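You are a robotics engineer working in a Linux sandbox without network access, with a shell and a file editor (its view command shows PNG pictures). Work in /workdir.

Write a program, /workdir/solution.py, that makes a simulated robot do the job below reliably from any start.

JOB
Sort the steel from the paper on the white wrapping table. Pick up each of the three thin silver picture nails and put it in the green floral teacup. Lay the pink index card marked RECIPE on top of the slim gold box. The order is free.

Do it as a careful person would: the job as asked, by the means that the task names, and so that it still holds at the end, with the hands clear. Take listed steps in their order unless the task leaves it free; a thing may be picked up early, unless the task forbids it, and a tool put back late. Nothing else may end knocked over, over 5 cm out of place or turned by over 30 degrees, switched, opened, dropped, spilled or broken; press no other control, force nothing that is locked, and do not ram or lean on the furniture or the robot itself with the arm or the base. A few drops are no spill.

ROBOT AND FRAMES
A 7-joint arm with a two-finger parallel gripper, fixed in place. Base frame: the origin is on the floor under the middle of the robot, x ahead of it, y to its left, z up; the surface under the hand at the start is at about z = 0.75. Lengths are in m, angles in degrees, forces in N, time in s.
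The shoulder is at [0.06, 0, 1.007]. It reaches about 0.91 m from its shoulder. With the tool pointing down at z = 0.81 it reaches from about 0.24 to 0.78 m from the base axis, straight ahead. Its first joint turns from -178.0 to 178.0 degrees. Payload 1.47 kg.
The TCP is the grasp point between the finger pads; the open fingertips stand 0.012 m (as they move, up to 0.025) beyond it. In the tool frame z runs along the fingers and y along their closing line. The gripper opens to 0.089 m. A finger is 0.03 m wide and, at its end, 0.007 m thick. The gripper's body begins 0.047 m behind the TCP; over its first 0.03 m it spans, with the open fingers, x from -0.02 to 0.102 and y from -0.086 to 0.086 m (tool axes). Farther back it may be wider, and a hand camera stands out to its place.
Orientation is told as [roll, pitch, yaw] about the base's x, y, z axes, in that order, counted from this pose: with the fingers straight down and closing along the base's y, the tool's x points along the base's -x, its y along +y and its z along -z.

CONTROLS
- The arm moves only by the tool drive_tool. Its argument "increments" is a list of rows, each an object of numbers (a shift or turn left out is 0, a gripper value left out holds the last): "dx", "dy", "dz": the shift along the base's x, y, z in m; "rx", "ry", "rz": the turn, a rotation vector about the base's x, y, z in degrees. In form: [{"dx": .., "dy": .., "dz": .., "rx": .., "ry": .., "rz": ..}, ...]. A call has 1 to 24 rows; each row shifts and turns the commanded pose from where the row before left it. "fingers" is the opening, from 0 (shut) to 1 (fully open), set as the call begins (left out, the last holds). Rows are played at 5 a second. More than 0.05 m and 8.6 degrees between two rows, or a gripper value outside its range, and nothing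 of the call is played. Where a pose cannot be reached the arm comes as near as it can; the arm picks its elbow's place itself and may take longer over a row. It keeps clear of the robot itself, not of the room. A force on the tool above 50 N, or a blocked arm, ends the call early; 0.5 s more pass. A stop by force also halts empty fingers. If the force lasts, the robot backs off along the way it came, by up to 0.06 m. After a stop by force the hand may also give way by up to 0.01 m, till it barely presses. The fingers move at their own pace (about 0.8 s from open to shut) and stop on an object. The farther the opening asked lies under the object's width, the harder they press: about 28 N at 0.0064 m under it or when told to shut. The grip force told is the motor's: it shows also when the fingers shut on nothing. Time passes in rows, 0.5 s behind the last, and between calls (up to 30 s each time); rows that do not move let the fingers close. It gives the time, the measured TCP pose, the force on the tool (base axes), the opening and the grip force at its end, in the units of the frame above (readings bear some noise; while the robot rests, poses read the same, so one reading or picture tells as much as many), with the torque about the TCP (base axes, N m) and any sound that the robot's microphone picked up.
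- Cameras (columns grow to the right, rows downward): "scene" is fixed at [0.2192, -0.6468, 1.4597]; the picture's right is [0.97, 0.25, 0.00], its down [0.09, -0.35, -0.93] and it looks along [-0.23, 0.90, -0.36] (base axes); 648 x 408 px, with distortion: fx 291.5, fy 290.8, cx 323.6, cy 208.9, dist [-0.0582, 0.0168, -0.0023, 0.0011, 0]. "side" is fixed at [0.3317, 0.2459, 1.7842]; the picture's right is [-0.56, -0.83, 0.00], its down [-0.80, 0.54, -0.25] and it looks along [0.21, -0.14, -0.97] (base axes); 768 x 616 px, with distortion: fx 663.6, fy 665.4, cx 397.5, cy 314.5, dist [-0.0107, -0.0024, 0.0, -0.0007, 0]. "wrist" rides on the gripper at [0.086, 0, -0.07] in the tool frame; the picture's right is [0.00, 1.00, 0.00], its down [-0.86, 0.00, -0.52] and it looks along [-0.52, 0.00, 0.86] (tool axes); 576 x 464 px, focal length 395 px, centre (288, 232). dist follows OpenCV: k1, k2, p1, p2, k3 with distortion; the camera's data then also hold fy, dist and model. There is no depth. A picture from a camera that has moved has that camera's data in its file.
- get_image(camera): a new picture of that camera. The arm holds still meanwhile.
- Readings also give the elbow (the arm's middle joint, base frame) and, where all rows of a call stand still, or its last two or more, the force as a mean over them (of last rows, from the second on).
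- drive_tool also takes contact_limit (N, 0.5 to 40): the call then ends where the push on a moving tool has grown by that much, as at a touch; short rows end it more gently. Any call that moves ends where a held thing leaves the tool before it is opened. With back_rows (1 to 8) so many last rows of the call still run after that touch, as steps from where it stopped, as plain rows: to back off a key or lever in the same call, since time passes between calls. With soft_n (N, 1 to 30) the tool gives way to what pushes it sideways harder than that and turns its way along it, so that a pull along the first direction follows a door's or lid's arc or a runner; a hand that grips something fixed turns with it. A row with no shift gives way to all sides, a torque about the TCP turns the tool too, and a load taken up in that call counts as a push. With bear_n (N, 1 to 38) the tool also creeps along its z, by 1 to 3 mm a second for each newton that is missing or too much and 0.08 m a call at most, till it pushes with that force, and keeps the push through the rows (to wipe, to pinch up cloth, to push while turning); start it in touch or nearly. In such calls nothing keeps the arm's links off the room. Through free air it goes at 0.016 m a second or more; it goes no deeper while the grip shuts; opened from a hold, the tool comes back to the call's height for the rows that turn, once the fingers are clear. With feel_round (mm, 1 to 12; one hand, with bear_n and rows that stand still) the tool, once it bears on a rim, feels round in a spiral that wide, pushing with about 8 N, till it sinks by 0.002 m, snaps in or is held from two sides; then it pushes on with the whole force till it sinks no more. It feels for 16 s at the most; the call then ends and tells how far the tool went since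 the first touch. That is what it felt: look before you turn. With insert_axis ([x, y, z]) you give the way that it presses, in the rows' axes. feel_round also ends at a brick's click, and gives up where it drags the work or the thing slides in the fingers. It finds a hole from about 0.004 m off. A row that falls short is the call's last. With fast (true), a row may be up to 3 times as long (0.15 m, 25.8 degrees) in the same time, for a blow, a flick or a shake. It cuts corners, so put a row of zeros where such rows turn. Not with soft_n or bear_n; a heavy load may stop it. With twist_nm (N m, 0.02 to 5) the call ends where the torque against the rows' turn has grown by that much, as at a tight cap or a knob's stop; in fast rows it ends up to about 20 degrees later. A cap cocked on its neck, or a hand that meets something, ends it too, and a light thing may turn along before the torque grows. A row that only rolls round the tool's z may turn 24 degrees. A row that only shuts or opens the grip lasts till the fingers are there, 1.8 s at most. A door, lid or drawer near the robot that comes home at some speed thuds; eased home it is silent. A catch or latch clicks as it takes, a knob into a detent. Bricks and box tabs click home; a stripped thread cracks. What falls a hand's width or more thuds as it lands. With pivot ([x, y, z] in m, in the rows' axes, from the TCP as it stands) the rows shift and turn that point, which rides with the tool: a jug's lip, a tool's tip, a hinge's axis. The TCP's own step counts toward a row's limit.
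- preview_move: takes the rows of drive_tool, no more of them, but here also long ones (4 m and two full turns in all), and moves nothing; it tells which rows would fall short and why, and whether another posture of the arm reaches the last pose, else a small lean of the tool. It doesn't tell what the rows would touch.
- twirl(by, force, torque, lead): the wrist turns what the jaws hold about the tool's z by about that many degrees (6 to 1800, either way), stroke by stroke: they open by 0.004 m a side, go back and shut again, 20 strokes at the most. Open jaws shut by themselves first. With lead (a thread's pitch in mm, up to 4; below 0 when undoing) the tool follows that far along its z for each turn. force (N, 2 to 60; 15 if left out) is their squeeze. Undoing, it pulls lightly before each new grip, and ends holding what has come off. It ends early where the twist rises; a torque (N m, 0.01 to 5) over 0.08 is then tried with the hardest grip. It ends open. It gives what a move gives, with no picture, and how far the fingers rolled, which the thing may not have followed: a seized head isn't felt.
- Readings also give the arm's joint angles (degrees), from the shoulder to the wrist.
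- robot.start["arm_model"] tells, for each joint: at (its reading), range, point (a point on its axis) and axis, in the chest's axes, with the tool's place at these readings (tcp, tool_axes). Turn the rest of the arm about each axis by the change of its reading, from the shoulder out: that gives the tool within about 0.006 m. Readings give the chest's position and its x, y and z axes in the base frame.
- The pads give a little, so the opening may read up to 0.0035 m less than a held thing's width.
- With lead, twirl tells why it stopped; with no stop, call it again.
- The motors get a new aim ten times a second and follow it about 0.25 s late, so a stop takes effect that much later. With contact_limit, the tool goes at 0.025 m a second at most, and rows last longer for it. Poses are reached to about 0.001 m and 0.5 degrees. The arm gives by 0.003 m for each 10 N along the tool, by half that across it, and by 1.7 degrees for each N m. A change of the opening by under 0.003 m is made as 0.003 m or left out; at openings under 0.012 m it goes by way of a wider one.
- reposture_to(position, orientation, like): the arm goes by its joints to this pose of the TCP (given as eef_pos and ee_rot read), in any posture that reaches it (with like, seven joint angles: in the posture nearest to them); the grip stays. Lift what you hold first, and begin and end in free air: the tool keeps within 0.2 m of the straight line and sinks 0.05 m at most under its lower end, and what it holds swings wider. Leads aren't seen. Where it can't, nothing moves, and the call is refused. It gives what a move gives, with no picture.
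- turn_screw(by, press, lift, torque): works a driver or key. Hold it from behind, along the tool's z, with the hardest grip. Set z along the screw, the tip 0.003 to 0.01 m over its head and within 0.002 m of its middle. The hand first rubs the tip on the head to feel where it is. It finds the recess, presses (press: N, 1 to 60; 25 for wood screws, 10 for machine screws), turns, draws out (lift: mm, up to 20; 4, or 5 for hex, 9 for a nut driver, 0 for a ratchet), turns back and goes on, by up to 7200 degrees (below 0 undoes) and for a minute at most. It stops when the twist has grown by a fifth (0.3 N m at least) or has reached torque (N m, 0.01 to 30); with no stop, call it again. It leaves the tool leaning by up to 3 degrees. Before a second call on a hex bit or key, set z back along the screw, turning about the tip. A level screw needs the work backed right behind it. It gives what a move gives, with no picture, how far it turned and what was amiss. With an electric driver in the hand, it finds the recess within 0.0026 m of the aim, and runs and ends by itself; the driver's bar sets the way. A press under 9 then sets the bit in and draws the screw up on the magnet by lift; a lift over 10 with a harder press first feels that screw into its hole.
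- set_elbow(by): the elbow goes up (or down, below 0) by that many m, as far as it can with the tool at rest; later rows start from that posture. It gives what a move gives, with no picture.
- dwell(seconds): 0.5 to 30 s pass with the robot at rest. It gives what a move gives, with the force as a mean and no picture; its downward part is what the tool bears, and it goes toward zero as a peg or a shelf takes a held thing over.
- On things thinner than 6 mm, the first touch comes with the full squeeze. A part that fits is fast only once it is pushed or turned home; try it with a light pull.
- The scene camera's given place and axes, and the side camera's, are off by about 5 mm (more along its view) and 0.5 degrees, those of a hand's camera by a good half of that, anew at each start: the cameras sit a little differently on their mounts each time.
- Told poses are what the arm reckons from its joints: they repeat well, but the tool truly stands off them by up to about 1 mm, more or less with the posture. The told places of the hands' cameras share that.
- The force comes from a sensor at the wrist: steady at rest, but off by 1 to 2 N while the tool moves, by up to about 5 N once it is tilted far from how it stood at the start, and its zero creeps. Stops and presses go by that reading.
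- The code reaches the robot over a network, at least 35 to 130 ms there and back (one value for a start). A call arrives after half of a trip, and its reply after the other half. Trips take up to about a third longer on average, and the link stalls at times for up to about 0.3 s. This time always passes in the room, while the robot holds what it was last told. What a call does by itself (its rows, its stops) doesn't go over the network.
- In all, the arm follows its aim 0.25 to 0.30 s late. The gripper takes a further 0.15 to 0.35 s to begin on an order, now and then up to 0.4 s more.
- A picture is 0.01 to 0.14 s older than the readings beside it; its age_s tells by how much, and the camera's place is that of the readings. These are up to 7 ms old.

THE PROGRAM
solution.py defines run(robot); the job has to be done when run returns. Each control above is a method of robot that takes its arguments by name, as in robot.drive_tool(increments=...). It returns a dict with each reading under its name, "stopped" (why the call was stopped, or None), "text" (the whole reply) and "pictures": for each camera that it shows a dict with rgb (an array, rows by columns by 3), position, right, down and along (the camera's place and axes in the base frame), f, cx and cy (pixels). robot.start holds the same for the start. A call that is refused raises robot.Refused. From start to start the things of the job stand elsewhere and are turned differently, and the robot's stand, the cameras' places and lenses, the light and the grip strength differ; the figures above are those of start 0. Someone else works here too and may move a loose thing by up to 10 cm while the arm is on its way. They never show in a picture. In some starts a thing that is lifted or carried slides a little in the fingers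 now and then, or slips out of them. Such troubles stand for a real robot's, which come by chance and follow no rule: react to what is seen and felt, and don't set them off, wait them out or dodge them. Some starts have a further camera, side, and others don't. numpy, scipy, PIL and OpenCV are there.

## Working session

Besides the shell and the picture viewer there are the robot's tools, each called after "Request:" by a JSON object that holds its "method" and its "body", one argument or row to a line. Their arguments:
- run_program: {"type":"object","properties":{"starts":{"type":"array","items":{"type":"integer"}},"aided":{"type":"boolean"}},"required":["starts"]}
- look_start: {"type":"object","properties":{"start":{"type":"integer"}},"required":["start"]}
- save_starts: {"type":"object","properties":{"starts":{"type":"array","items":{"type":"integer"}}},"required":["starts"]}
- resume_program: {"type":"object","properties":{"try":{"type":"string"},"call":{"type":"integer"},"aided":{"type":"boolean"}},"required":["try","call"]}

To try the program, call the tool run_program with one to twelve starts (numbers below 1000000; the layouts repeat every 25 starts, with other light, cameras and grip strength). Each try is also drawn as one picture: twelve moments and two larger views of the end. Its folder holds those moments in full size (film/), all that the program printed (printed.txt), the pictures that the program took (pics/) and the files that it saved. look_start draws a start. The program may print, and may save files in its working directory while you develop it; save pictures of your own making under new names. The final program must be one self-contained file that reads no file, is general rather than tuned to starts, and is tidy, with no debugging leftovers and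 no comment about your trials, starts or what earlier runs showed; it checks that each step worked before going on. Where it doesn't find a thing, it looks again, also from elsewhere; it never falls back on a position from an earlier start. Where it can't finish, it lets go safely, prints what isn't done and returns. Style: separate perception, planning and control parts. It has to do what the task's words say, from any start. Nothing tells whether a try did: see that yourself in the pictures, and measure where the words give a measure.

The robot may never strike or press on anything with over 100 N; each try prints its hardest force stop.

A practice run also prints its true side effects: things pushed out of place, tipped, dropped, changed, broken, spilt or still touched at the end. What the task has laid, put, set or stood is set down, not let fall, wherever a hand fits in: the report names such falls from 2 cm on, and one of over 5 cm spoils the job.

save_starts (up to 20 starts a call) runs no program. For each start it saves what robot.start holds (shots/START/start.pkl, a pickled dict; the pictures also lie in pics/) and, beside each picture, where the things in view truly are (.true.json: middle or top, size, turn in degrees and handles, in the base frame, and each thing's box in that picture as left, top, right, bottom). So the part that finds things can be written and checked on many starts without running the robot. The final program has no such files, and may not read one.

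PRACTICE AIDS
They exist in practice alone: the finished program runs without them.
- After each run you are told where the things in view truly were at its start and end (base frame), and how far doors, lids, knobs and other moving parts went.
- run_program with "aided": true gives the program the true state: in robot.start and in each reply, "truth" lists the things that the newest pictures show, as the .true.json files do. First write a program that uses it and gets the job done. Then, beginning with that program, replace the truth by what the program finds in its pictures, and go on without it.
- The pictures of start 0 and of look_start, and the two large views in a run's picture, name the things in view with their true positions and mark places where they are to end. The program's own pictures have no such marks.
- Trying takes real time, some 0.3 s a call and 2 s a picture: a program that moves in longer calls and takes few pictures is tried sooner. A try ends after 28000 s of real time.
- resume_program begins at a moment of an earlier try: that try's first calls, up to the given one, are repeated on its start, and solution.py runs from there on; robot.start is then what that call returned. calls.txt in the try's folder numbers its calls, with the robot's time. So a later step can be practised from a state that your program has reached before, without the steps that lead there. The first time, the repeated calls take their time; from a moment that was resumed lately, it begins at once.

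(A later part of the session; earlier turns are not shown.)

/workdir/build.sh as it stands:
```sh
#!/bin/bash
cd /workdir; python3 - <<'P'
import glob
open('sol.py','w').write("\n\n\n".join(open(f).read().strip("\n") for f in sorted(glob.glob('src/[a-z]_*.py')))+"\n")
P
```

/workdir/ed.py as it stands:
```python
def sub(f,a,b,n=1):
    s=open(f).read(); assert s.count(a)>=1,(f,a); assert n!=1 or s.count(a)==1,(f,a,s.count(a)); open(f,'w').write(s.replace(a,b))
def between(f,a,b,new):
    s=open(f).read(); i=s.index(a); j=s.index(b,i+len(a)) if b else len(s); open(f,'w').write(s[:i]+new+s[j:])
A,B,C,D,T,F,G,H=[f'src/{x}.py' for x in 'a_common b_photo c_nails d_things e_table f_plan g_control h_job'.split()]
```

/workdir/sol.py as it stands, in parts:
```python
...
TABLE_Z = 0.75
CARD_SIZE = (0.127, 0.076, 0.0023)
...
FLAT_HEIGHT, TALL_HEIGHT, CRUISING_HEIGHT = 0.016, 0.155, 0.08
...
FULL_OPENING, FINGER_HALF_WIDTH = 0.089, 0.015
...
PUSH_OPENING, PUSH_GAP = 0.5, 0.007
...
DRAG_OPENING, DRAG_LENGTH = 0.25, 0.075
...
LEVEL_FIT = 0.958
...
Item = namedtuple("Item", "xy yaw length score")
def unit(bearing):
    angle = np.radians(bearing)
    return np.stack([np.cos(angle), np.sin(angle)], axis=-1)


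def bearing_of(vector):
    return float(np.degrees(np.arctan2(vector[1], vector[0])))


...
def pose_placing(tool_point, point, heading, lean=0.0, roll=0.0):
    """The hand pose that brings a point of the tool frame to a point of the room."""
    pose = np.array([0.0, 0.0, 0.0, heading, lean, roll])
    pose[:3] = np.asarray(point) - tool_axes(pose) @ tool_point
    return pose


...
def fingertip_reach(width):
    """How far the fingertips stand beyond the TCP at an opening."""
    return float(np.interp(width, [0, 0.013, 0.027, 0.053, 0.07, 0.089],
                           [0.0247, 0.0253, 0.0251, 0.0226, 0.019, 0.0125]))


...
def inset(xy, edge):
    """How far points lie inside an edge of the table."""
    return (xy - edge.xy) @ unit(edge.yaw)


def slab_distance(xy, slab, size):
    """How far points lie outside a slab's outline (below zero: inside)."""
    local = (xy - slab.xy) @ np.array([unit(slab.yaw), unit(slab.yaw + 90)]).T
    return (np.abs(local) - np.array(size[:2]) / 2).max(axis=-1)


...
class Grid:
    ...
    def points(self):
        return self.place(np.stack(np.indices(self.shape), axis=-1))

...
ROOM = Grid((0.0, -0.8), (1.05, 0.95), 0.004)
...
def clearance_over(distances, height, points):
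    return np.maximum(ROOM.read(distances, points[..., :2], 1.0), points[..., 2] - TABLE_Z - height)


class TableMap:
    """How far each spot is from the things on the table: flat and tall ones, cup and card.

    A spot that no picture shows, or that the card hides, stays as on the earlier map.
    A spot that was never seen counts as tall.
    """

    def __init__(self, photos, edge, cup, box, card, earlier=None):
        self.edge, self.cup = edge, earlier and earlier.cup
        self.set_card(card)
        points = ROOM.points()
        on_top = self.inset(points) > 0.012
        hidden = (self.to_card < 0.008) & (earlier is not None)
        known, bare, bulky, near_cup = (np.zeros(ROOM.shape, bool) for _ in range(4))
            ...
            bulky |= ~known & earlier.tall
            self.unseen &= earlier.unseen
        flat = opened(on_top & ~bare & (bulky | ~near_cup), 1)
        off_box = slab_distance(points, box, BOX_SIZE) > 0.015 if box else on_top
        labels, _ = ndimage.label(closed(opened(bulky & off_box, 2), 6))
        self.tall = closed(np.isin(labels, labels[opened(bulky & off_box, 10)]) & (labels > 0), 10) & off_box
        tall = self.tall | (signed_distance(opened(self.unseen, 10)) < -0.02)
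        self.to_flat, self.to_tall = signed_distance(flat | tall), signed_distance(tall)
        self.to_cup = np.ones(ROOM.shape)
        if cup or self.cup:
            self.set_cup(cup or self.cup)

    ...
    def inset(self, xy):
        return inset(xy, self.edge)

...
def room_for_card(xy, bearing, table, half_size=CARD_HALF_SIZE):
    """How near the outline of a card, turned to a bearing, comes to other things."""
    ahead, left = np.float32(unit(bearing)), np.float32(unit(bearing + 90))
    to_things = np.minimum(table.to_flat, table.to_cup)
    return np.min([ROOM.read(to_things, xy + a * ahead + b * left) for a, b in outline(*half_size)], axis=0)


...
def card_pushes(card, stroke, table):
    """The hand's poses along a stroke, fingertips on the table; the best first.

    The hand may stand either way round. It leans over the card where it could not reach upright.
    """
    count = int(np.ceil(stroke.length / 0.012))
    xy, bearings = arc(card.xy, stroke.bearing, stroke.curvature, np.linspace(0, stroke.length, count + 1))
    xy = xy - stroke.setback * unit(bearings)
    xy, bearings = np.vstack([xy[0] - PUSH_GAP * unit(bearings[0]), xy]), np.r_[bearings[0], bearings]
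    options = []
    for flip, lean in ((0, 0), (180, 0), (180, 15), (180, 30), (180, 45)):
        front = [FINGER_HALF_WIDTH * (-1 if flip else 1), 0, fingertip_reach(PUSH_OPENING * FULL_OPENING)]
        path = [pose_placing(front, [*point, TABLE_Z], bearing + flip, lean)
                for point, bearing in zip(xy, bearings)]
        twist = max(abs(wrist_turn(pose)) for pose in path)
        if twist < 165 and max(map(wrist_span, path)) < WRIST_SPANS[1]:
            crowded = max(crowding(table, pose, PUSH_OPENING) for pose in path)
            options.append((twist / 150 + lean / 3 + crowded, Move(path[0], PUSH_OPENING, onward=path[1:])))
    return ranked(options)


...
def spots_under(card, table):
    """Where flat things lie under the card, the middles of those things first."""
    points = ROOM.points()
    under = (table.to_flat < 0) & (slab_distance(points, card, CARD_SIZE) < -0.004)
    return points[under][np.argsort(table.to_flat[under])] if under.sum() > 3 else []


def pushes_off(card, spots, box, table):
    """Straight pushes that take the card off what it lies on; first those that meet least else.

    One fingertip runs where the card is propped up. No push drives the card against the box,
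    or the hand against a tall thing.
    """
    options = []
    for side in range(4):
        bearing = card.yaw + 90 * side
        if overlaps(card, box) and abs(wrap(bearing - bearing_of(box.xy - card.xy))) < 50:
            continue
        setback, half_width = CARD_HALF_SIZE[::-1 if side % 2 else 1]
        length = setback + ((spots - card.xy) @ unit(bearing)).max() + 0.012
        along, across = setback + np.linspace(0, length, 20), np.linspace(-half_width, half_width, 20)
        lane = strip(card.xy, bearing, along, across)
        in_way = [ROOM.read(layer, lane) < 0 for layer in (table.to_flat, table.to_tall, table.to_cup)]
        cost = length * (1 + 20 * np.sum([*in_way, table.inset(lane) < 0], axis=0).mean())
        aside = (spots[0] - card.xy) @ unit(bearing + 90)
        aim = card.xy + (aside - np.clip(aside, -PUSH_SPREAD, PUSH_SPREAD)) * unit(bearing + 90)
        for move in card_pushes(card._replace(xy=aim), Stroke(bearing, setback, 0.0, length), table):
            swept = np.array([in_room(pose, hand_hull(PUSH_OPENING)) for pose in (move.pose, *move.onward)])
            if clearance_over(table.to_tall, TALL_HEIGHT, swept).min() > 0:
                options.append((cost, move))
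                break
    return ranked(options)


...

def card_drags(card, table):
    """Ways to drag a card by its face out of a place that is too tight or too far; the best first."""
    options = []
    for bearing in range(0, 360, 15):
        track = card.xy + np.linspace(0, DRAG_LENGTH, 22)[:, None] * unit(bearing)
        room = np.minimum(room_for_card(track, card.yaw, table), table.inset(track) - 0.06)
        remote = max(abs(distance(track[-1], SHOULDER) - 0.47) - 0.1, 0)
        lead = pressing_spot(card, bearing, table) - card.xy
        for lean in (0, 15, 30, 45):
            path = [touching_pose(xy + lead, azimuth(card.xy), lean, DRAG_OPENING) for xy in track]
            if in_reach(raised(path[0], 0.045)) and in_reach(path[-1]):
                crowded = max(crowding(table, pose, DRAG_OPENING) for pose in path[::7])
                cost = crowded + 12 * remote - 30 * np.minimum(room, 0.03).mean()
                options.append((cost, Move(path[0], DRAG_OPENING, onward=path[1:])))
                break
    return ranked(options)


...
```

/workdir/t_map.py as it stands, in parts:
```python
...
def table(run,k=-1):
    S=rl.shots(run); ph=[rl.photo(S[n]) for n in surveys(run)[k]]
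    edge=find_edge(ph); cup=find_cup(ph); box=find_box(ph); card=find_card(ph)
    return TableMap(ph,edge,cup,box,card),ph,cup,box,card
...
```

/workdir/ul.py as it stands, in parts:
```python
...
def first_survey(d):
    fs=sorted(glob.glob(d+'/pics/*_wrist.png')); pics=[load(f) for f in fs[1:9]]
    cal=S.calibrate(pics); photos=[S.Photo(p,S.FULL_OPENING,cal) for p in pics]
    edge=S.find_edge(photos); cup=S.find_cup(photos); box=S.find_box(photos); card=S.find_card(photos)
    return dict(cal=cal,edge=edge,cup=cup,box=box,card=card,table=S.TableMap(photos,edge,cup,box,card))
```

View /workdir/view/b.png

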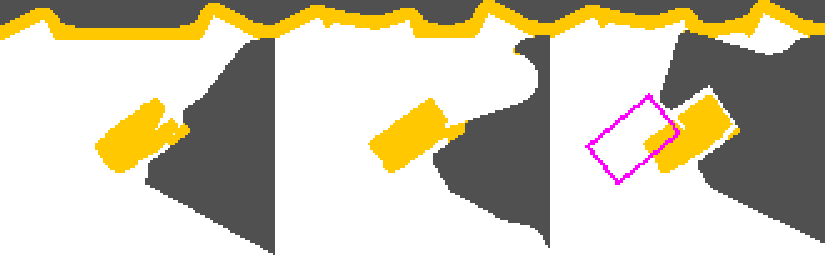

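```bash
cd /workdir && python3 - <<'EOF'
from ed import *
sub(T,'''        self.to_cup = np.ones(ROOM.shape)
        if cup or''','''        self.to_surely_tall = np.maximum(self.to_tall, earlier.to_surely_tall if earlier else -1)
        self.to_cup = np.ones(ROOM.shape)
        if cup or''')
sub(T,'''    A spot that was never seen counts as tall.
''','''    A spot that was never seen counts as tall; one that is tall on every map is surely so.
''')
sub(F,'clearance_over(table.to_tall, TALL_HEIGHT, swept)','clearance_over(table.to_surely_tall, TALL_HEIGHT, swept)')
between(F,'''    xy = xy - stroke.setback * unit(bearings)
''','''        twist = max(abs(wrist_turn''','''    xy, bearings = xy - stroke.setback * unit(bearings), np.r_[bearings[0], bearings]
    options = []
    for flip, lean in ((0, 0), (180, 0), (180, 15), (180, 30), (180, 45)):
        front = [FINGER_HALF_WIDTH * (-1 if flip else 1), 0, fingertip_reach(PUSH_OPENING * FULL_OPENING)]
        gap = PUSH_GAP + FLAT_HEIGHT * np.tan(np.radians(lean))
        path = [pose_placing(front, [*point, TABLE_Z], bearing + flip, lean)
                for point, bearing in zip([xy[0] - gap * unit(bearings[0]), *xy], bearings)]
''')
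sub(F,'''    under = (table.to_flat < 0) & (slab_distance(points, card, CARD_SIZE) < -0.004)
''','''    border = -0.004 if card.score > LEVEL_FIT else 0.003
    under = (table.to_flat < 0) & (slab_distance(points, card, CARD_SIZE) < border)
''')
sub(F,'''"""Where flat things lie under the card, the middles of those things first."""''','''"""Where flat things lie under the card, their middles first. A tilted card may rest on its very edge."""''')
between(F,'def card_drags(card, table):','        remote = max(','''def card_drags(card, table):
    """Ways to drag a card by its face out of a place that is too tight or too far; the best first."""
    options = []
    for bearing in range(0, 360, 15):
        if runs_into_things(card, DRAG_LENGTH * unit(bearing), table):
            continue
        track = card.xy + np.linspace(0, DRAG_LENGTH, 22)[:, None] * unit(bearing)
        room = np.minimum(room_for_card(track, card.yaw, table), table.inset(track) - 0.06)
''')
sub(F,'def card_drags(card, table):','''def runs_into_things(card, shift, table):
    """Whether a shift takes the card onto more of other things than a corner that it brushes."""
    things = ROOM.points()[np.minimum(table.to_flat, table.to_cup) < 0]
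    before, after = (slab_distance(things - step, card, CARD_SIZE) < 0 for step in (0, shift))
    return np.sum(after & ~before) * ROOM.cell ** 2 > 0.02 ** 2


def card_drags(card, table):''')
EOF
./build.sh; python3 lint.py; python3 t_why2.py 034_start433 | tail -1; python3 - <<'EOF'
import sol as S, ul, numpy as np
R=ul.first_survey('runs/034_start444'); t=R['table']; box=R['box']
for c in ((.843,.165,-86.),(.803,.144,-52.),(.669,.076,127.)):
    card=S.Item(np.array(c[:2]),c[2],.127,.9)
    print(c,[round(S.bearing_of(m.onward[-1]-m.pose)) for m in S.card_drags(card,t)])
EOF
cat sol.py devtail.py devbox.py > solution.py
```

```text
lines 1671 over110 0
[]
99 [(40, np.float64(0.0)), (130, np.float64(15.0)), (-140, np.float64(15.0))]
(0.843, 0.165, -86.0) [135, 120, 105]
(0.803, 0.144, -52.0) [135, 120, 90, 105, 30, 75, 60, 45]
(0.669, 0.076, 127.0) [135, 150, 165, 180, -165, 120, 105, -150, 90, -135, 75, -120]
```

Request:
{"method": "run_program", "body": {
  "starts": [469,465,458,466,463,456],
  "aided": true
}}

```text
start 469: the program ran to its end; ended at 251 s after 160 calls; force stops 0; side effects: gift card blank was dropped, not set down; picture: runs/035_start469/film.png
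truly, at the start (base frame, m): picture nail middle [0.545, 0.356, 0.752], turned -69.0 degrees; floral teacup middle [0.393, 0.151, 0.778], turned 154.0 degrees; picture nail middle [0.69, 0.222, 0.752], turned -43.0 degrees; picture nail middle [0.663, 0.31, 0.752], turned -23.0 degrees; index card middle [0.361, 0.264, 0.751], turned -2.0 degrees; slim gold box middle [0.795, 0.093, 0.758], turned -54.0 degrees; pack of paper napkins middle [0.762, -0.201, 0.889], turned -115.0 degrees; glue blister card middle [0.695, -0.352, 0.886], turned -116.0 degrees; ballpoint pen middle [0.751, -0.035, 0.833], turned -52.0 degrees; small gift box lid middle [0.77, -0.288, 0.872], turned -112.0 degrees; medium gift box lid middle [0.762, -0.285, 0.849], turned -114.0 degrees; small gift box middle [0.77, -0.288, 0.866], turned -112.0 degrees; medium gift box middle [0.762, -0.285, 0.841], turned -114.0 degrees; invoice middle [0.76, -0.075, 0.75], its own corners [[0.815, 0.033, 0.75], [0.677, 0.014, 0.75], [0.705, -0.184, 0.75], [0.843, -0.165, 0.75]], 100% lying open; large gift box lid middle [0.795, -0.265, 0.812], turned -126.0 degrees; large gift box middle [0.795, -0.265, 0.789], turned -126.0 degrees
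truly, at the end (base frame, m): picture nail middle [0.407, 0.147, 0.765], turned -161.0 degrees; floral teacup middle [0.393, 0.151, 0.778], turned 154.0 degrees; picture nail middle [0.409, 0.139, 0.781], turned -63.0 degrees; index card middle [0.819, 0.103, 0.767], turned 133.0 degrees; slim gold box middle [0.795, 0.093, 0.758], turned -54.0 degrees; ballpoint pen middle [0.751, -0.035, 0.833], turned -52.0 degrees; invoice middle [0.76, -0.075, 0.75], its own corners [[0.815, 0.033, 0.75], [0.677, 0.014, 0.75], [0.705, -0.184, 0.75], [0.843, -0.165, 0.75]], 100% lying open; pack of paper napkins middle [0.762, -0.201, 0.889], turned -115.0 degrees; ballpoint pen middle [1.01, 0.03, 0.756], turned -20.0 degrees; sleeve of brass eyelets middle [0.79, 0.345, 0.756], turned 180.0 degrees; sleeve of brass eyelets middle [0.79, 0.375, 0.756], turned 180.0 degrees; ledger page middle [1.095, 0.07, 0.75], its own corners [[0.923, 0.032, 0.75], [1.088, -0.107, 0.75], [1.267, 0.107, 0.75], [1.102, 0.246, 0.75]], 100% lying open; large gift box lid middle [0.795, -0.265, 0.812], turned -126.0 degrees; eyelet press ram middle [0.88, 0.47, 0.922], slid to -0.0 (shut 0.0, open 0.042); small gift box lid middle [0.77, -0.288, 0.872], turned -112.0 degrees; medium gift box lid middle [0.762, -0.285, 0.849], turned -114.0 degrees
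truly, parts that move: eyelet press ram slides from 0 (shut) to 42 (open) mm: -0 at the start, -0 to -0 on the way, -0 at the end; eyelet press lever turns from 0 (shut) to 62 (open) degrees: -0 at the start, -0 to -0 on the way, -0 at the end
TRUE dropped 0.047 [(' card', [0.819, 0.103, 0.767], 133.0, 180), ('d box', [0.795, 0.093, 0.758], -54.0, 0)]
Setback: harness drop
Done: the nails are in the cup and the card lies on the gold box.
TRUE end [(' card', [0.819, 0.103, 0.767], 133.0, 180), ('d box', [0.795, 0.093, 0.758], -54.0, 0)]

start 465: the program ran to its end; ended at 742 s after 465 calls; force stops 0; side effects: gold box was pushed out of place; picture: runs/035_start465/film.png
truly, at the start (base frame, m): picture nail middle [0.483, 0.376, 0.752], turned 48.0 degrees; floral teacup middle [0.525, 0.259, 0.778], turned -119.0 degrees; picture nail middle [0.29, 0.407, 0.752], turned 12.0 degrees; picture nail middle [0.63, 0.131, 0.752], turned -45.0 degrees; index card middle [0.361, 0.269, 0.751], turned -68.0 degrees; slim gold box middle [0.795, 0.143, 0.758], turned -54.0 degrees; pack of paper napkins middle [0.762, -0.151, 0.889], turned -115.0 degrees; glue blister card middle [0.695, -0.302, 0.886], turned -116.0 degrees
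truly, at the end (base frame, m): picture nail middle [0.534, 0.271, 0.764], turned 26.0 degrees; floral teacup middle [0.525, 0.259, 0.778], turned -119.0 degrees; picture nail middle [0.532, 0.273, 0.76], turned 22.0 degrees; picture nail middle [0.538, 0.271, 0.784], turned -152.0 degrees; index card middle [0.755, 0.133, 0.767], turned -16.0 degrees; slim gold box middle [0.771, 0.114, 0.758], turned -20.0 degrees; ballpoint pen middle [0.749, 0.012, 0.833], turned -52.0 degrees; invoice middle [0.76, -0.025, 0.75], its own corners [[0.815, 0.083, 0.75], [0.677, 0.064, 0.75], [0.705, -0.134, 0.75], [0.844, -0.115, 0.75]], 100% lying open; pack of paper napkins middle [0.762, -0.156, 0.889], turned -115.0 degrees; ballpoint pen middle [1.01, 0.08, 0.756], turned -20.0 degrees; sleeve of brass eyelets middle [0.79, 0.395, 0.756], turned 180.0 degrees; large gift box lid middle [0.794, -0.22, 0.812], turned -126.0 degrees; small gift box lid middle [0.77, -0.243, 0.872], turned -112.0 degrees; medium gift box lid middle [0.762, -0.24, 0.849], turned -114.0 degrees; small gift box middle [0.77, -0.243, 0.866], turned -112.0 degrees; medium gift box middle [0.762, -0.24, 0.841], turned -114.0 degrees
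truly, parts that move: eyelet press ram slides from 0 (shut) to 42 (open) mm: -0 at the start, -0 to -0 on the way, -0 at the end; eyelet press lever turns from 0 (shut) to 62 (open) degrees: -0 at the start, -0 to -0 on the way, -0 at the end
TRUE dropped 0.050 [(' card', [0.761, 0.21, 0.764], -52.0, 13), ('d box', [0.795, 0.143, 0.758], -54.0, 0)]
Setback: harness drop
Setback: something lies behind the card
Setback: something is in the hand's way
Done: the nails are in the cup and the card lies on the gold box.
TRUE end [(' card', [0.755, 0.133, 0.767], -16.0, 0), ('d box', [0.771, 0.114, 0.758], -20.0, 0)]

start 458: the program ran to its end; ended at 462 s after 292 calls; force stops 0; side effects: none; picture: runs/035_start458/film.png
truly, at the start (base frame, m): picture nail middle [0.417, 0.272, 0.752], turned 63.0 degrees; floral teacup middle [0.449, 0.023, 0.778], turned -84.0 degrees; picture nail middle [0.372, 0.109, 0.752], turned -55.0 degrees; picture nail middle [0.354, -0.016, 0.752], turned 158.0 degrees; index card middle [0.265, 0.313, 0.751], turned -146.0 degrees; slim gold box middle [0.745, -0.007, 0.758], turned -54.0 degrees; ballpoint pen middle [0.7, -0.134, 0.833], turned -52.0 degrees; pack of paper napkins middle [0.712, -0.301, 0.889], turned -115.0 degrees; invoice middle [0.71, -0.175, 0.75], its own corners [[0.765, -0.067, 0.75], [0.627, -0.086, 0.75], [0.655, -0.284, 0.75], [0.793, -0.265, 0.75]], 100% lying open
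truly, at the end (base frame, m): floral teacup middle [0.449, 0.023, 0.778], turned -84.0 degrees; picture nail middle [0.448, 0.026, 0.781], turned 97.0 degrees; index card middle [0.733, 0.023, 0.767], turned -54.0 degrees; slim gold box middle [0.734, 0.01, 0.758], turned -53.0 degrees; ballpoint pen middle [0.7, -0.134, 0.833], turned -52.0 degrees; invoice middle [0.71, -0.175, 0.75], its own corners [[0.765, -0.067, 0.75], [0.627, -0.086, 0.75], [0.655, -0.284, 0.75], [0.793, -0.265, 0.75]], 100% lying open; pack of paper napkins middle [0.712, -0.301, 0.889], turned -115.0 degrees; sleeve of brass eyelets middle [0.74, 0.245, 0.756], turned 180.0 degrees; sleeve of brass eyelets middle [0.74, 0.275, 0.756], turned 180.0 degrees; ballpoint pen middle [0.96, -0.07, 0.756], turned -20.0 degrees; wooden gift tag middle [0.55, 0.3, 0.752], turned -90.0 degrees; wooden gift tag middle [0.66, 0.33, 0.752], turned -78.0 degrees; eyelet press ram middle [0.83, 0.37, 0.922], slid to -0.0 (shut 0.0, open 0.042); large gift box lid middle [0.745, -0.365, 0.812], turned -126.0 degrees; small gift box lid middle [0.72, -0.388, 0.872], turned -112.0 degrees; medium gift box lid middle [0.712, -0.385, 0.849], turned -114.0 degrees
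truly, parts that move: eyelet press ram slides from 0 (shut) to 42 (open) mm: -0 at the start, -0 to -0 on the way, -0 at the end; eyelet press lever turns from 0 (shut) to 62 (open) degrees: -0 at the start, -0 to -0 on the way, -0 at the end
TRUE dropped 0.058 [(' card', [0.748, 0.03, 0.767], 128.0, 0), ('d box', [0.745, -0.007, 0.758], -54.0, 0)]
Setback: harness drop
Done: the nails are in the cup and the card lies on the gold box.
TRUE end [(' card', [0.733, 0.023, 0.767], -54.0, 0), ('d box', [0.734, 0.01, 0.758], -53.0, 0)]

start 466: the program ran to its end; ended at 473 s after 273 calls; force stops 0; side effects: none; picture: runs/035_start466/film.png
truly, at the start (base frame, m): picture nail middle [0.471, 0.224, 0.752], turned 117.0 degrees; floral teacup middle [0.361, 0.271, 0.778], turned 45.0 degrees; picture nail middle [0.744, 0.231, 0.752], turned -13.0 degrees; picture nail middle [0.628, 0.229, 0.752], turned -132.0 degrees; index card middle [0.342, 0.387, 0.751], turned -169.0 degrees; slim gold box middle [0.795, 0.093, 0.758], turned -54.0 degrees; pack of paper napkins middle [0.762, -0.201, 0.889], turned -115.0 degrees; ballpoint pen middle [0.751, -0.035, 0.833], turned -52.0 degrees; glue blister card middle [0.695, -0.352, 0.886], turned -116.0 degrees; small gift box lid middle [0.77, -0.288, 0.872], turned -112.0 degrees; medium gift box lid middle [0.762, -0.285, 0.849], turned -114.0 degrees; small gift box middle [0.77, -0.288, 0.866], turned -112.0 degrees
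truly, at the end (base frame, m): picture nail middle [0.354, 0.262, 0.765], turned 51.0 degrees; floral teacup middle [0.361, 0.271, 0.778], turned 45.0 degrees; picture nail middle [0.354, 0.264, 0.759], turned 107.0 degrees; picture nail middle [0.355, 0.253, 0.782], turned 131.0 degrees; index card middle [0.791, 0.111, 0.767], turned -54.0 degrees; slim gold box middle [0.791, 0.09, 0.758], turned -48.0 degrees; ballpoint pen middle [0.751, -0.034, 0.833], turned -52.0 degrees; invoice middle [0.76, -0.075, 0.75], its own corners [[0.815, 0.033, 0.75], [0.677, 0.014, 0.75], [0.705, -0.184, 0.75], [0.843, -0.165, 0.75]], 100% lying open; pack of paper napkins middle [0.762, -0.201, 0.889], turned -115.0 degrees; sleeve of brass eyelets middle [0.79, 0.345, 0.756], turned 180.0 degrees; ballpoint pen middle [1.01, 0.03, 0.756], turned -20.0 degrees; sleeve of brass eyelets middle [0.79, 0.375, 0.756], turned 180.0 degrees; large gift box lid middle [0.795, -0.265, 0.812], turned -126.0 degrees; small gift box lid middle [0.77, -0.288, 0.872], turned -112.0 degrees; medium gift box lid middle [0.762, -0.285, 0.849], turned -114.0 degrees; medium gift box middle [0.762, -0.285, 0.841], turned -114.0 degrees
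truly, parts that move: eyelet press ram slides from 0 (shut) to 42 (open) mm: -0 at the start, -0 to -0 on the way, -0 at the end; eyelet press lever turns from 0 (shut) to 62 (open) degrees: -0 at the start, -0 to -0 on the way, -0 at the end
TRUE dropped 0.024 [(' card', [0.9, 0.136, 0.751], 10.0, 180), ('d box', [0.795, 0.093, 0.758], -54.0, 0)]
Setback: harness drop
Done: the nails are in the cup and the card lies on the gold box.
TRUE end [(' card', [0.791, 0.111, 0.767], -54.0, 180), ('d box', [0.791, 0.09, 0.758], -48.0, 0)]

start 463: the program ran to its end; ended at 662 s after 363 calls; force stops 0; side effects: gold box was pushed out of place; pen teal was pushed out of place; picture: runs/035_start463/film.png
truly, at the start (base frame, m): picture nail middle [0.479, 0.166, 0.752], turned 148.0 degrees; floral teacup middle [0.357, 0.092, 0.778], turned 45.0 degrees; picture nail middle [0.72, 0.274, 0.752], turned 78.0 degrees; picture nail middle [0.614, 0.195, 0.752], turned -133.0 degrees; index card middle [0.296, 0.335, 0.751], turned -99.0 degrees; slim gold box middle [0.795, 0.043, 0.758], turned -54.0 degrees
truly, at the end (base frame, m): picture nail middle [0.349, 0.081, 0.765], turned -163.0 degrees; floral teacup middle [0.357, 0.092, 0.778], turned 45.0 degrees; picture nail middle [0.348, 0.082, 0.76], turned 136.0 degrees; picture nail middle [0.349, 0.074, 0.781], turned 74.0 degrees; index card middle [0.678, 0.138, 0.767], turned 49.0 degrees; slim gold box middle [0.681, 0.145, 0.758], turned -128.0 degrees; ballpoint pen middle [0.744, -0.091, 0.833], turned -2.0 degrees; wooden gift tag middle [0.6, 0.35, 0.752], turned -90.0 degrees; sleeve of brass eyelets middle [0.79, 0.295, 0.756], turned 180.0 degrees; sleeve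 of brass eyelets middle [0.79, 0.325, 0.756], turned 180.0 degrees; wooden gift tag middle [0.71, 0.38, 0.752], turned -78.0 degrees; wooden gift tag middle [0.6, 0.41, 0.752], turned -84.0 degrees; invoice middle [0.76, -0.125, 0.75], its own corners [[0.815, -0.017, 0.75], [0.677, -0.036, 0.75], [0.705, -0.234, 0.75], [0.843, -0.215, 0.75]], 100% lying open; eyelet press ram middle [0.88, 0.42, 0.922], slid to -0.0 (shut 0.0, open 0.042); leather key fob middle [0.59, 0.48, 0.752], turned -95.0 degrees; leather key fob middle [0.7, 0.48, 0.752], turned -95.0 degrees
truly, parts that move: eyelet press ram slides from 0 (shut) to 42 (open) mm: -0 at the start, -0 to -0 on the way, -0 at the end; eyelet press lever turns from 0 (shut) to 62 (open) degrees: -0 at the start, -0 to -0 on the way, -0 at the end
TRUE dropped 0.049 [(' card', [0.809, 0.085, 0.765], 126.0, 23), ('d box', [0.795, 0.043, 0.758], -54.0, 0)]
Setback: harness drop
Setback: the card did not get to the edge
Done: the nails are in the cup and the card lies on the gold box.
TRUE end [(' card', [0.678, 0.138, 0.767], 49.0, 0), ('d box', [0.681, 0.145, 0.758], -128.0, 0)]

start 456: the program ran to its end; ended at 633 s after 368 calls; force stops 0; side effects: none; picture: runs/035_start456/film.png
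truly, at the start (base frame, m): picture nail middle [0.496, 0.247, 0.752], turned -155.0 degrees; floral teacup middle [0.39, 0.085, 0.778], turned 161.0 degrees; picture nail middle [0.416, 0.386, 0.752], turned -125.0 degrees; picture nail middle [0.581, 0.067, 0.752], turned -160.0 degrees; index card middle [0.297, 0.352, 0.751], turned -147.0 degrees; slim gold box middle [0.795, -0.007, 0.758], turned -54.0 degrees; badge blank middle [0.55, 0.52, 0.753], turned 180.0 degrees; leather key fob middle [0.59, 0.43, 0.752], turned -95.0 degrees; wooden gift tag middle [0.6, 0.36, 0.752], turned -84.0 degrees; wooden gift tag middle [0.6, 0.3, 0.752], turned -90.0 degrees; badge blank middle [0.625, 0.51, 0.753], turned -150.0 degrees
truly, at the end (base frame, m): picture nail middle [0.401, 0.08, 0.765], turned -163.0 degrees; floral teacup middle [0.39, 0.085, 0.778], turned 161.0 degrees; picture nail middle [0.401, 0.084, 0.76], turned -153.0 degrees; picture nail middle [0.403, 0.072, 0.782], turned 101.0 degrees; index card middle [0.766, -0.005, 0.767], turned -64.0 degrees; slim gold box middle [0.765, -0.018, 0.758], turned -32.0 degrees; ballpoint pen middle [0.75, -0.134, 0.833], turned -52.0 degrees; invoice middle [0.76, -0.175, 0.75], its own corners [[0.815, -0.067, 0.75], [0.677, -0.086, 0.75], [0.704, -0.284, 0.75], [0.843, -0.265, 0.75]], 100% lying open; pack of paper napkins middle [0.762, -0.301, 0.889], turned -115.0 degrees; sleeve of brass eyelets middle [0.79, 0.245, 0.756], turned 180.0 degrees; sleeve of brass eyelets middle [0.79, 0.275, 0.756], turned 180.0 degrees; ballpoint pen middle [1.01, -0.07, 0.756], turned -20.0 degrees; large gift box lid middle [0.795, -0.365, 0.812], turned -126.0 degrees; small gift box lid middle [0.77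, -0.388, 0.872], turned -112.0 degrees; medium gift box lid middle [0.762, -0.385, 0.849], turned -114.0 degrees; medium gift box middle [0.762, -0.385, 0.841], turned -114.0 degrees
truly, parts that move: eyelet press ram slides from 0 (shut) to 42 (open) mm: -0 at the start, -0 to -0 on the way, -0 at the end; eyelet press lever turns from 0 (shut) to 62 (open) degrees: -0 at the start, -0 to -0 on the way, -0 at the end; badge press lever turns from 0 (shut) to 62 (open) degrees: -0 at the start, -0 to -0 on the way, -0 at the end
TRUE dropped 0.059 [(' card', [0.799, 0.042, 0.767], -63.0, 20), ('d box', [0.795, -0.007, 0.758], -54.0, 0)]
Setback: harness drop
Setback: something lies behind the card
Done: the nails are in the cup and the card lies on the gold box.
TRUE end [(' card', [0.766, -0.005, 0.767], -64.0, 0), ('d box', [0.765, -0.018, 0.758], -32.0, 0)]
```

```bash
cd /workdir && cp final_v3.py solution.py && ls && wc -l sol.py final_v3.py && ls runs 2>/dev/null | tail -20
```

```text
build.sh
dev.sh
devbox.py
devdrop.py
devdrop2.py
devdrop3.py
devlib.py
devtags.py
devtail.py
ed.py
exp_1.py
exp_2.py
exp_3.py
exp_4.py
exp_5.py
exp_6.py
exp_7.py
exp_8.py
exp_head.py
final_v1.py
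final_v2.py
final_v3.py
k_all.py
kin.py
lg.sh
lint.py
pics
rl.py
runs
shots
show_truth.py
sol.py
sol_before_tidy.py
solution.py
src
start0
t_2024.py
t_2024b.py
t_2024c.py
t_3011.py
t_4004.py
t_all.py
t_bare.py
t_cands.py
t_carry.py
t_check.py
t_cupmove.py
t_dig.py
t_drag.py
t_end.py
t_false.py
t_final.py
t_fing.py
t_hull.py
t_hull2.py
t_hull3.py
t_map.py
t_map2.py
t_map3.py
t_maps.py
t_nail.py
t_nail2.py
t_off.py
t_onto.py
t_plan.py
t_rep.py
t_routes.py
t_same.py
t_slab.py
t_slip.py
t_spots.py
t_tune.py
t_tune2.py
t_var.py
t_why.py
t_why2.py
ul.py
v1.py
v2.py
v3.py
v4.py
v5.py
v6.py
view
  1670 sol.py
  1578 final_v3.py
  3248 total
032_start341
032_start344
032_start365
032_start366
032_start390
033_start405
033_start415
033_start416
034_start425
034_start433
034_start438
034_start440
034_start441
034_start444
035_start456
035_start458
035_start463
035_start465
035_start466
035_start469
```

```bash
cd /workdir && cat t_dig.py && cat t_final.py && cat build.sh && cat devbox.py
```

```text
import re,sys
L=open(f'runs/{sys.argv[1]}/log.txt').read().split('\n')
i=next(k for k,l in enumerate(L) if l.startswith('DROP'))
n=0; last=None
for l in L[i:]:
    if l.startswith('       T '):
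        m=dict((a,f'{b} {c}/{d}') for a,b,c,d in re.findall(r"\('(card| box)', (\[[^\]]*, 0\.7[56]\d*\]), ([-\d.]+), (\d+)\)",l))
        out='      '+' '.join(f'{a}{b}' for a,b in sorted(m.items(),reverse=True))
        if out==last or 'card' not in m: continue
        last=out
    elif 'contact_limit' in l and len(sys.argv)>3: out=re.sub(r' w .*? q \[.*?\]','',l)[:125]
    elif l.startswith(('> drag','> push','< push','< drag','< dock','< settle','TRUE','> take','> survey')): out=l[:120]
    else: continue
    print(out); n+=1
    if n>int(sys.argv[2]): break
"""last close view of the cup and last view of the card, for each try of a run"""
import sys,glob,cv2,numpy as np,devlib,json
ims=[];names=[]
for d in sorted(glob.glob(f'runs/{sys.argv[1]}_*')):
    fs=sorted(glob.glob(d+'/pics/*_wrist.png')); best=None
    for f in fs:
        im=cv2.imread(f)[...,::-1]; c=np.log(cv2.GaussianBlur(im,(0,0),1).astype(np.float32)+4)
        g=c[...,1]-np.maximum(c[...,0],c[...,2]); g=(g-np.median(g))>.06
        g[300:]=0
        if g.sum()>350:
            ys,xs=np.nonzero(g); cy,cx=np.median(ys),np.median(xs)
            if abs(cx-288)<70 and 90<cy<260 and 100<np.ptp(np.percentile(xs,[3,97]))<200: best=(im,int(cy),int(cx))
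    im,cy,cx=best; im=np.pad(im,((150,150),(150,150),(0,0)))[cy:cy+300,cx:cx+300]
    last=cv2.imread(fs[-1])[...,::-1][30:330,138:438]
    ims+=[im.copy(),last.copy()]; names+=[d.split('start')[1]]*2
devlib.sheet(ims,6,'view/a.png',names)
#!/bin/bash
cd /workdir; python3 - <<'P'
import glob
open('sol.py','w').write("\n\n\n".join(open(f).read().strip("\n") for f in sorted(glob.glob('src/[a-z]_*.py')))+"\n")
P
_wrap(Job, "push_off"); _wrap(Job, "free_card")

# ---- dev harness: let the card go once, short of the box, then recover as usual ----
def _truth(job, tag):
    r = job.arm.robot.r
    seen = {}
    for cam in ("wrist", "scene", "side"):
        try: T = r.get_image(camera=cam).get("truth") or []
        except r.Refused: continue
        for t in T:
            if "centre" in t and any(w in t["name"] for w in ("gold", "index")):
                seen[t["name"]] = (t["name"][-5:], t["centre"], t.get("yaw"), t.get("tilt"))
    _log("TRUE", tag, sorted(seen.values())); print("TRUE", tag, sorted(seen.values()))
def run(robot):
    job = Job(_Spy(robot)); job.attempt(job.arm.face_outward); job.attempt(job.survey)
    job.sort_nails()
    rng = np.random.default_rng(int(abs(job.card.xy[0]) * 1e6) % 100000)
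    lower = Job.lower_onto_box
    def drop(self, grasp):
        Job.lower_onto_box = lower
        move = card_releases(grasp.middle, self.box, self.table)[0]
        path = self.arm.route_to(raised(move.pose, 0.04), self.table)
        short = rng.uniform(0.02, 0.075)
        stop = next(i for i, p in enumerate(path) if distance(in_room(p, grasp.middle[None])[0], in_room(path[-1], grasp.middle[None])[0]) <= short)
        self.arm.follow(path[:stop + 1])
        self.arm.release(1.0); self.arm.move(shifted(self.arm.pose, -0.05 * unit(self.arm.pose[3] - 90)), 0.02)
        _log("DROP", short); _truth(self, "dropped %.3f" % short)
        raise Setback("harness drop")
    Job.lower_onto_box = drop
    job.lay_card(); job.recover(); job.report(); _truth(job, "end"); _pk.dump(tuple(job.calibration), open("cal.pkl", "wb"))
```

```bash
cd /workdir && python3 t_dig.py 035_start463 60; echo ------; python3 t_dig.py 035_start465 50; cat runs/035_start463/printed.txt | head -40; cat runs/035_start465/printed.txt | head -30
```

```text
TRUE dropped 0.049 [(' card', [0.809, 0.085, 0.765], 126.0, 23), ('d box', [0.795, 0.043, 0.758], -54.0, 0)]
      card[0.809, 0.085, 0.765] 126.0/23  box[0.795, 0.043, 0.758] -54.0/0
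> survey []
> push_off []
> survey []
      card[0.799, 0.182, 0.761] 83.0/11  box[0.741, 0.158, 0.758] -79.0/0
> drag []
      card[0.8, 0.134, 0.76] 89.0/13  box[0.74, 0.137, 0.758] -84.0/0
> drag []
      card[0.801, 0.091, 0.759] 93.0/14  box[0.736, 0.129, 0.758] -87.0/0
> drag []
      card[0.8, 0.103, 0.758] 92.0/12  box[0.732, 0.13, 0.758] -88.0/0
> drag []
      card[0.801, 0.104, 0.751] 92.0/0  box[0.732, 0.13, 0.758] -88.0/0
> drag []
      card[0.806, 0.165, 0.751] 90.0/0  box[0.732, 0.13, 0.758] -88.0/0
> drag []
      card[0.807, 0.101, 0.751] 91.0/0  box[0.732, 0.13, 0.758] -88.0/0
> drag []
      card[0.807, 0.16, 0.751] 87.0/0  box[0.732, 0.13, 0.758] -88.0/0
> drag []
      card[0.795, 0.107, 0.751] 88.0/0  box[0.728, 0.13, 0.758] -92.0/0
> drag []
      card[0.813, 0.048, 0.751] 89.0/0  box[0.728, 0.13, 0.758] -92.0/0
> drag []
      card[0.797, 0.11, 0.751] 88.0/0  box[0.728, 0.13, 0.758] -92.0/0
> drag []
      card[0.783, 0.055, 0.751] 86.0/0  box[0.719, 0.129, 0.758] -94.0/0
> drag []
      card[0.747, 0.031, 0.751] 70.0/0  box[0.707, 0.132, 0.758] -106.0/0
> drag []
      card[0.699, 0.031, 0.751] 59.0/0  box[0.686, 0.142, 0.758] -121.0/0
> drag []
      card[0.656, 0.01, 0.751] 47.0/0  box[0.681, 0.145, 0.758] -128.0/0
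> push [[227.411, 0.064, -4.5, 0.108]]
      card[0.563, -0.042, 0.751] 20.0/0  box[0.681, 0.145, 0.758] -128.0/0
> push [[109.807, 0.038, 0.0, 0.3]]
      card[0.463, 0.239, 0.751] 20.0/0  box[0.681, 0.145, 0.758] -128.0/0
< dock_card RAISED Setback('the card did not get to the edge')
> push [[109.92, 0.038, -2.0, 0.18]]
      card[0.437, 0.413, 0.751] -1.0/0  box[0.681, 0.145, 0.758] -128.0/0
> push [[179.868, 0.064, 0.0, 0.168]]
      card[0.271, 0.414, 0.751] -1.0/0  box[0.681, 0.145, 0.758] -128.0/0
> push [[179.848, 0.064, 0.0, 0.006]]
      card[0.267, 0.414, 0.751] 0.0/0  box[0.681, 0.145, 0.758] -128.0/0
> take_card []
      card[0.678, 0.138, 0.767] 49.0/0  box[0.681, 0.145, 0.758] -128.0/0
TRUE end [(' card', [0.678, 0.138, 0.767], 49.0, 0), ('d box', [0.681, 0.145, 0.758], -128.0, 0)]
------
TRUE dropped 0.050 [(' card', [0.761, 0.21, 0.764], -52.0, 13), ('d box', [0.795, 0.143, 0.758], -54.0, 0)]
      card[0.761, 0.21, 0.764] -52.0/13  box[0.795, 0.143, 0.758] -54.0/0
> survey []
> push_off []
> survey []
      card[0.731, 0.248, 0.758] -53.0/7  box[0.795, 0.143, 0.758] -54.0/0
> push_off []
< push_off RAISED Setback('something lies behind the card')
> survey []
      card[0.731, 0.249, 0.758] -53.0/7  box[0.796, 0.143, 0.758] -54.0/0
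> push_off []
> survey []
      card[0.716, 0.243, 0.751] -67.0/0  box[0.771, 0.114, 0.758] -20.0/0
> drag []
      card[0.655, 0.259, 0.751] -67.0/0  box[0.771, 0.114, 0.758] -20.0/0
> push [[202.733, 0.038, -7.0, 0.024]]
      card[0.633, 0.253, 0.751] -77.0/0  box[0.771, 0.114, 0.758] -20.0/0
> push [[103.297, 0.064, 4.5, 0.078]]
      card[0.596, 0.32, 0.751] -56.0/0  box[0.771, 0.114, 0.758] -20.0/0
> push [[123.563, 0.064, 7.0, 0.072]]
      card[0.54, 0.361, 0.751] -28.0/0  box[0.771, 0.114, 0.758] -20.0/0
> push [[152.234, 0.064, 7.0, 0.108]]
      card[0.439, 0.361, 0.751] 15.0/0  box[0.771, 0.114, 0.758] -20.0/0
> push [[194.991, 0.064, -2.0, 0.132]]
      card[0.309, 0.35, 0.751] 0.0/0  box[0.771, 0.114, 0.758] -20.0/0
> push [[90.005, 0.038, 0.0, 0.072]]
      card[0.308, 0.421, 0.751] 0.0/0  box[0.771, 0.114, 0.758] -20.0/0
> push [[180.001, 0.064, 0.0, 0.042]]
      card[0.267, 0.42, 0.751] 0.0/0  box[0.771, 0.114, 0.758] -20.0/0
> take_card []
      card[0.483, 0.067, 0.751] -38.0/0  box[0.771, 0.114, 0.758] -20.0/0
> survey []
> push [[142.305, 0.064, 4.5, 0.15]]
      card[0.344, 0.1, 0.751] 1.0/0  box[0.771, 0.114, 0.758] -20.0/0
> push [[90.266, 0.038, 0.0, 0.3]]
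      card[0.344, 0.398, 0.751] 0.0/0  box[0.771, 0.114, 0.758] -20.0/0
> push [[89.983, 0.038, 0.0, 0.024]]
      card[0.344, 0.422, 0.751] 0.0/0  box[0.771, 0.114, 0.758] -20.0/0
> push [[180.006, 0.064, 0.0, 0.078]]
      card[0.268, 0.422, 0.751] 0.0/0  box[0.771, 0.114, 0.758] -20.0/0
> take_card []
      card[0.755, 0.133, 0.767] -16.0/0  box[0.771, 0.114, 0.758] -20.0/0
TRUE end [(' card', [0.755, 0.133, 0.767], -16.0, 0), ('d box', [0.771, 0.114, 0.758], -20.0, 0)]
TRUE dropped 0.049 [(' card', [0.809, 0.085, 0.765], 126.0, 23), ('d box', [0.795, 0.043, 0.758], -54.0, 0)]
Setback: harness drop
Setback: the card did not get to the edge
Done: the nails are in the cup and the card lies on the gold box.
TRUE end [(' card', [0.678, 0.138, 0.767], 49.0, 0), ('d box', [0.681, 0.145, 0.758], -128.0, 0)]
TRUE dropped 0.050 [(' card', [0.761, 0.21, 0.764], -52.0, 13), ('d box', [0.795, 0.143, 0.758], -54.0, 0)]
Setback: harness drop
Setback: something lies behind the card
Setback: something is in the hand's way
Done: the nails are in the cup and the card lies on the gold box.
TRUE end [(' card', [0.755, 0.133, 0.767], -16.0, 0), ('d box', [0.771, 0.114, 0.758], -20.0, 0)]
```

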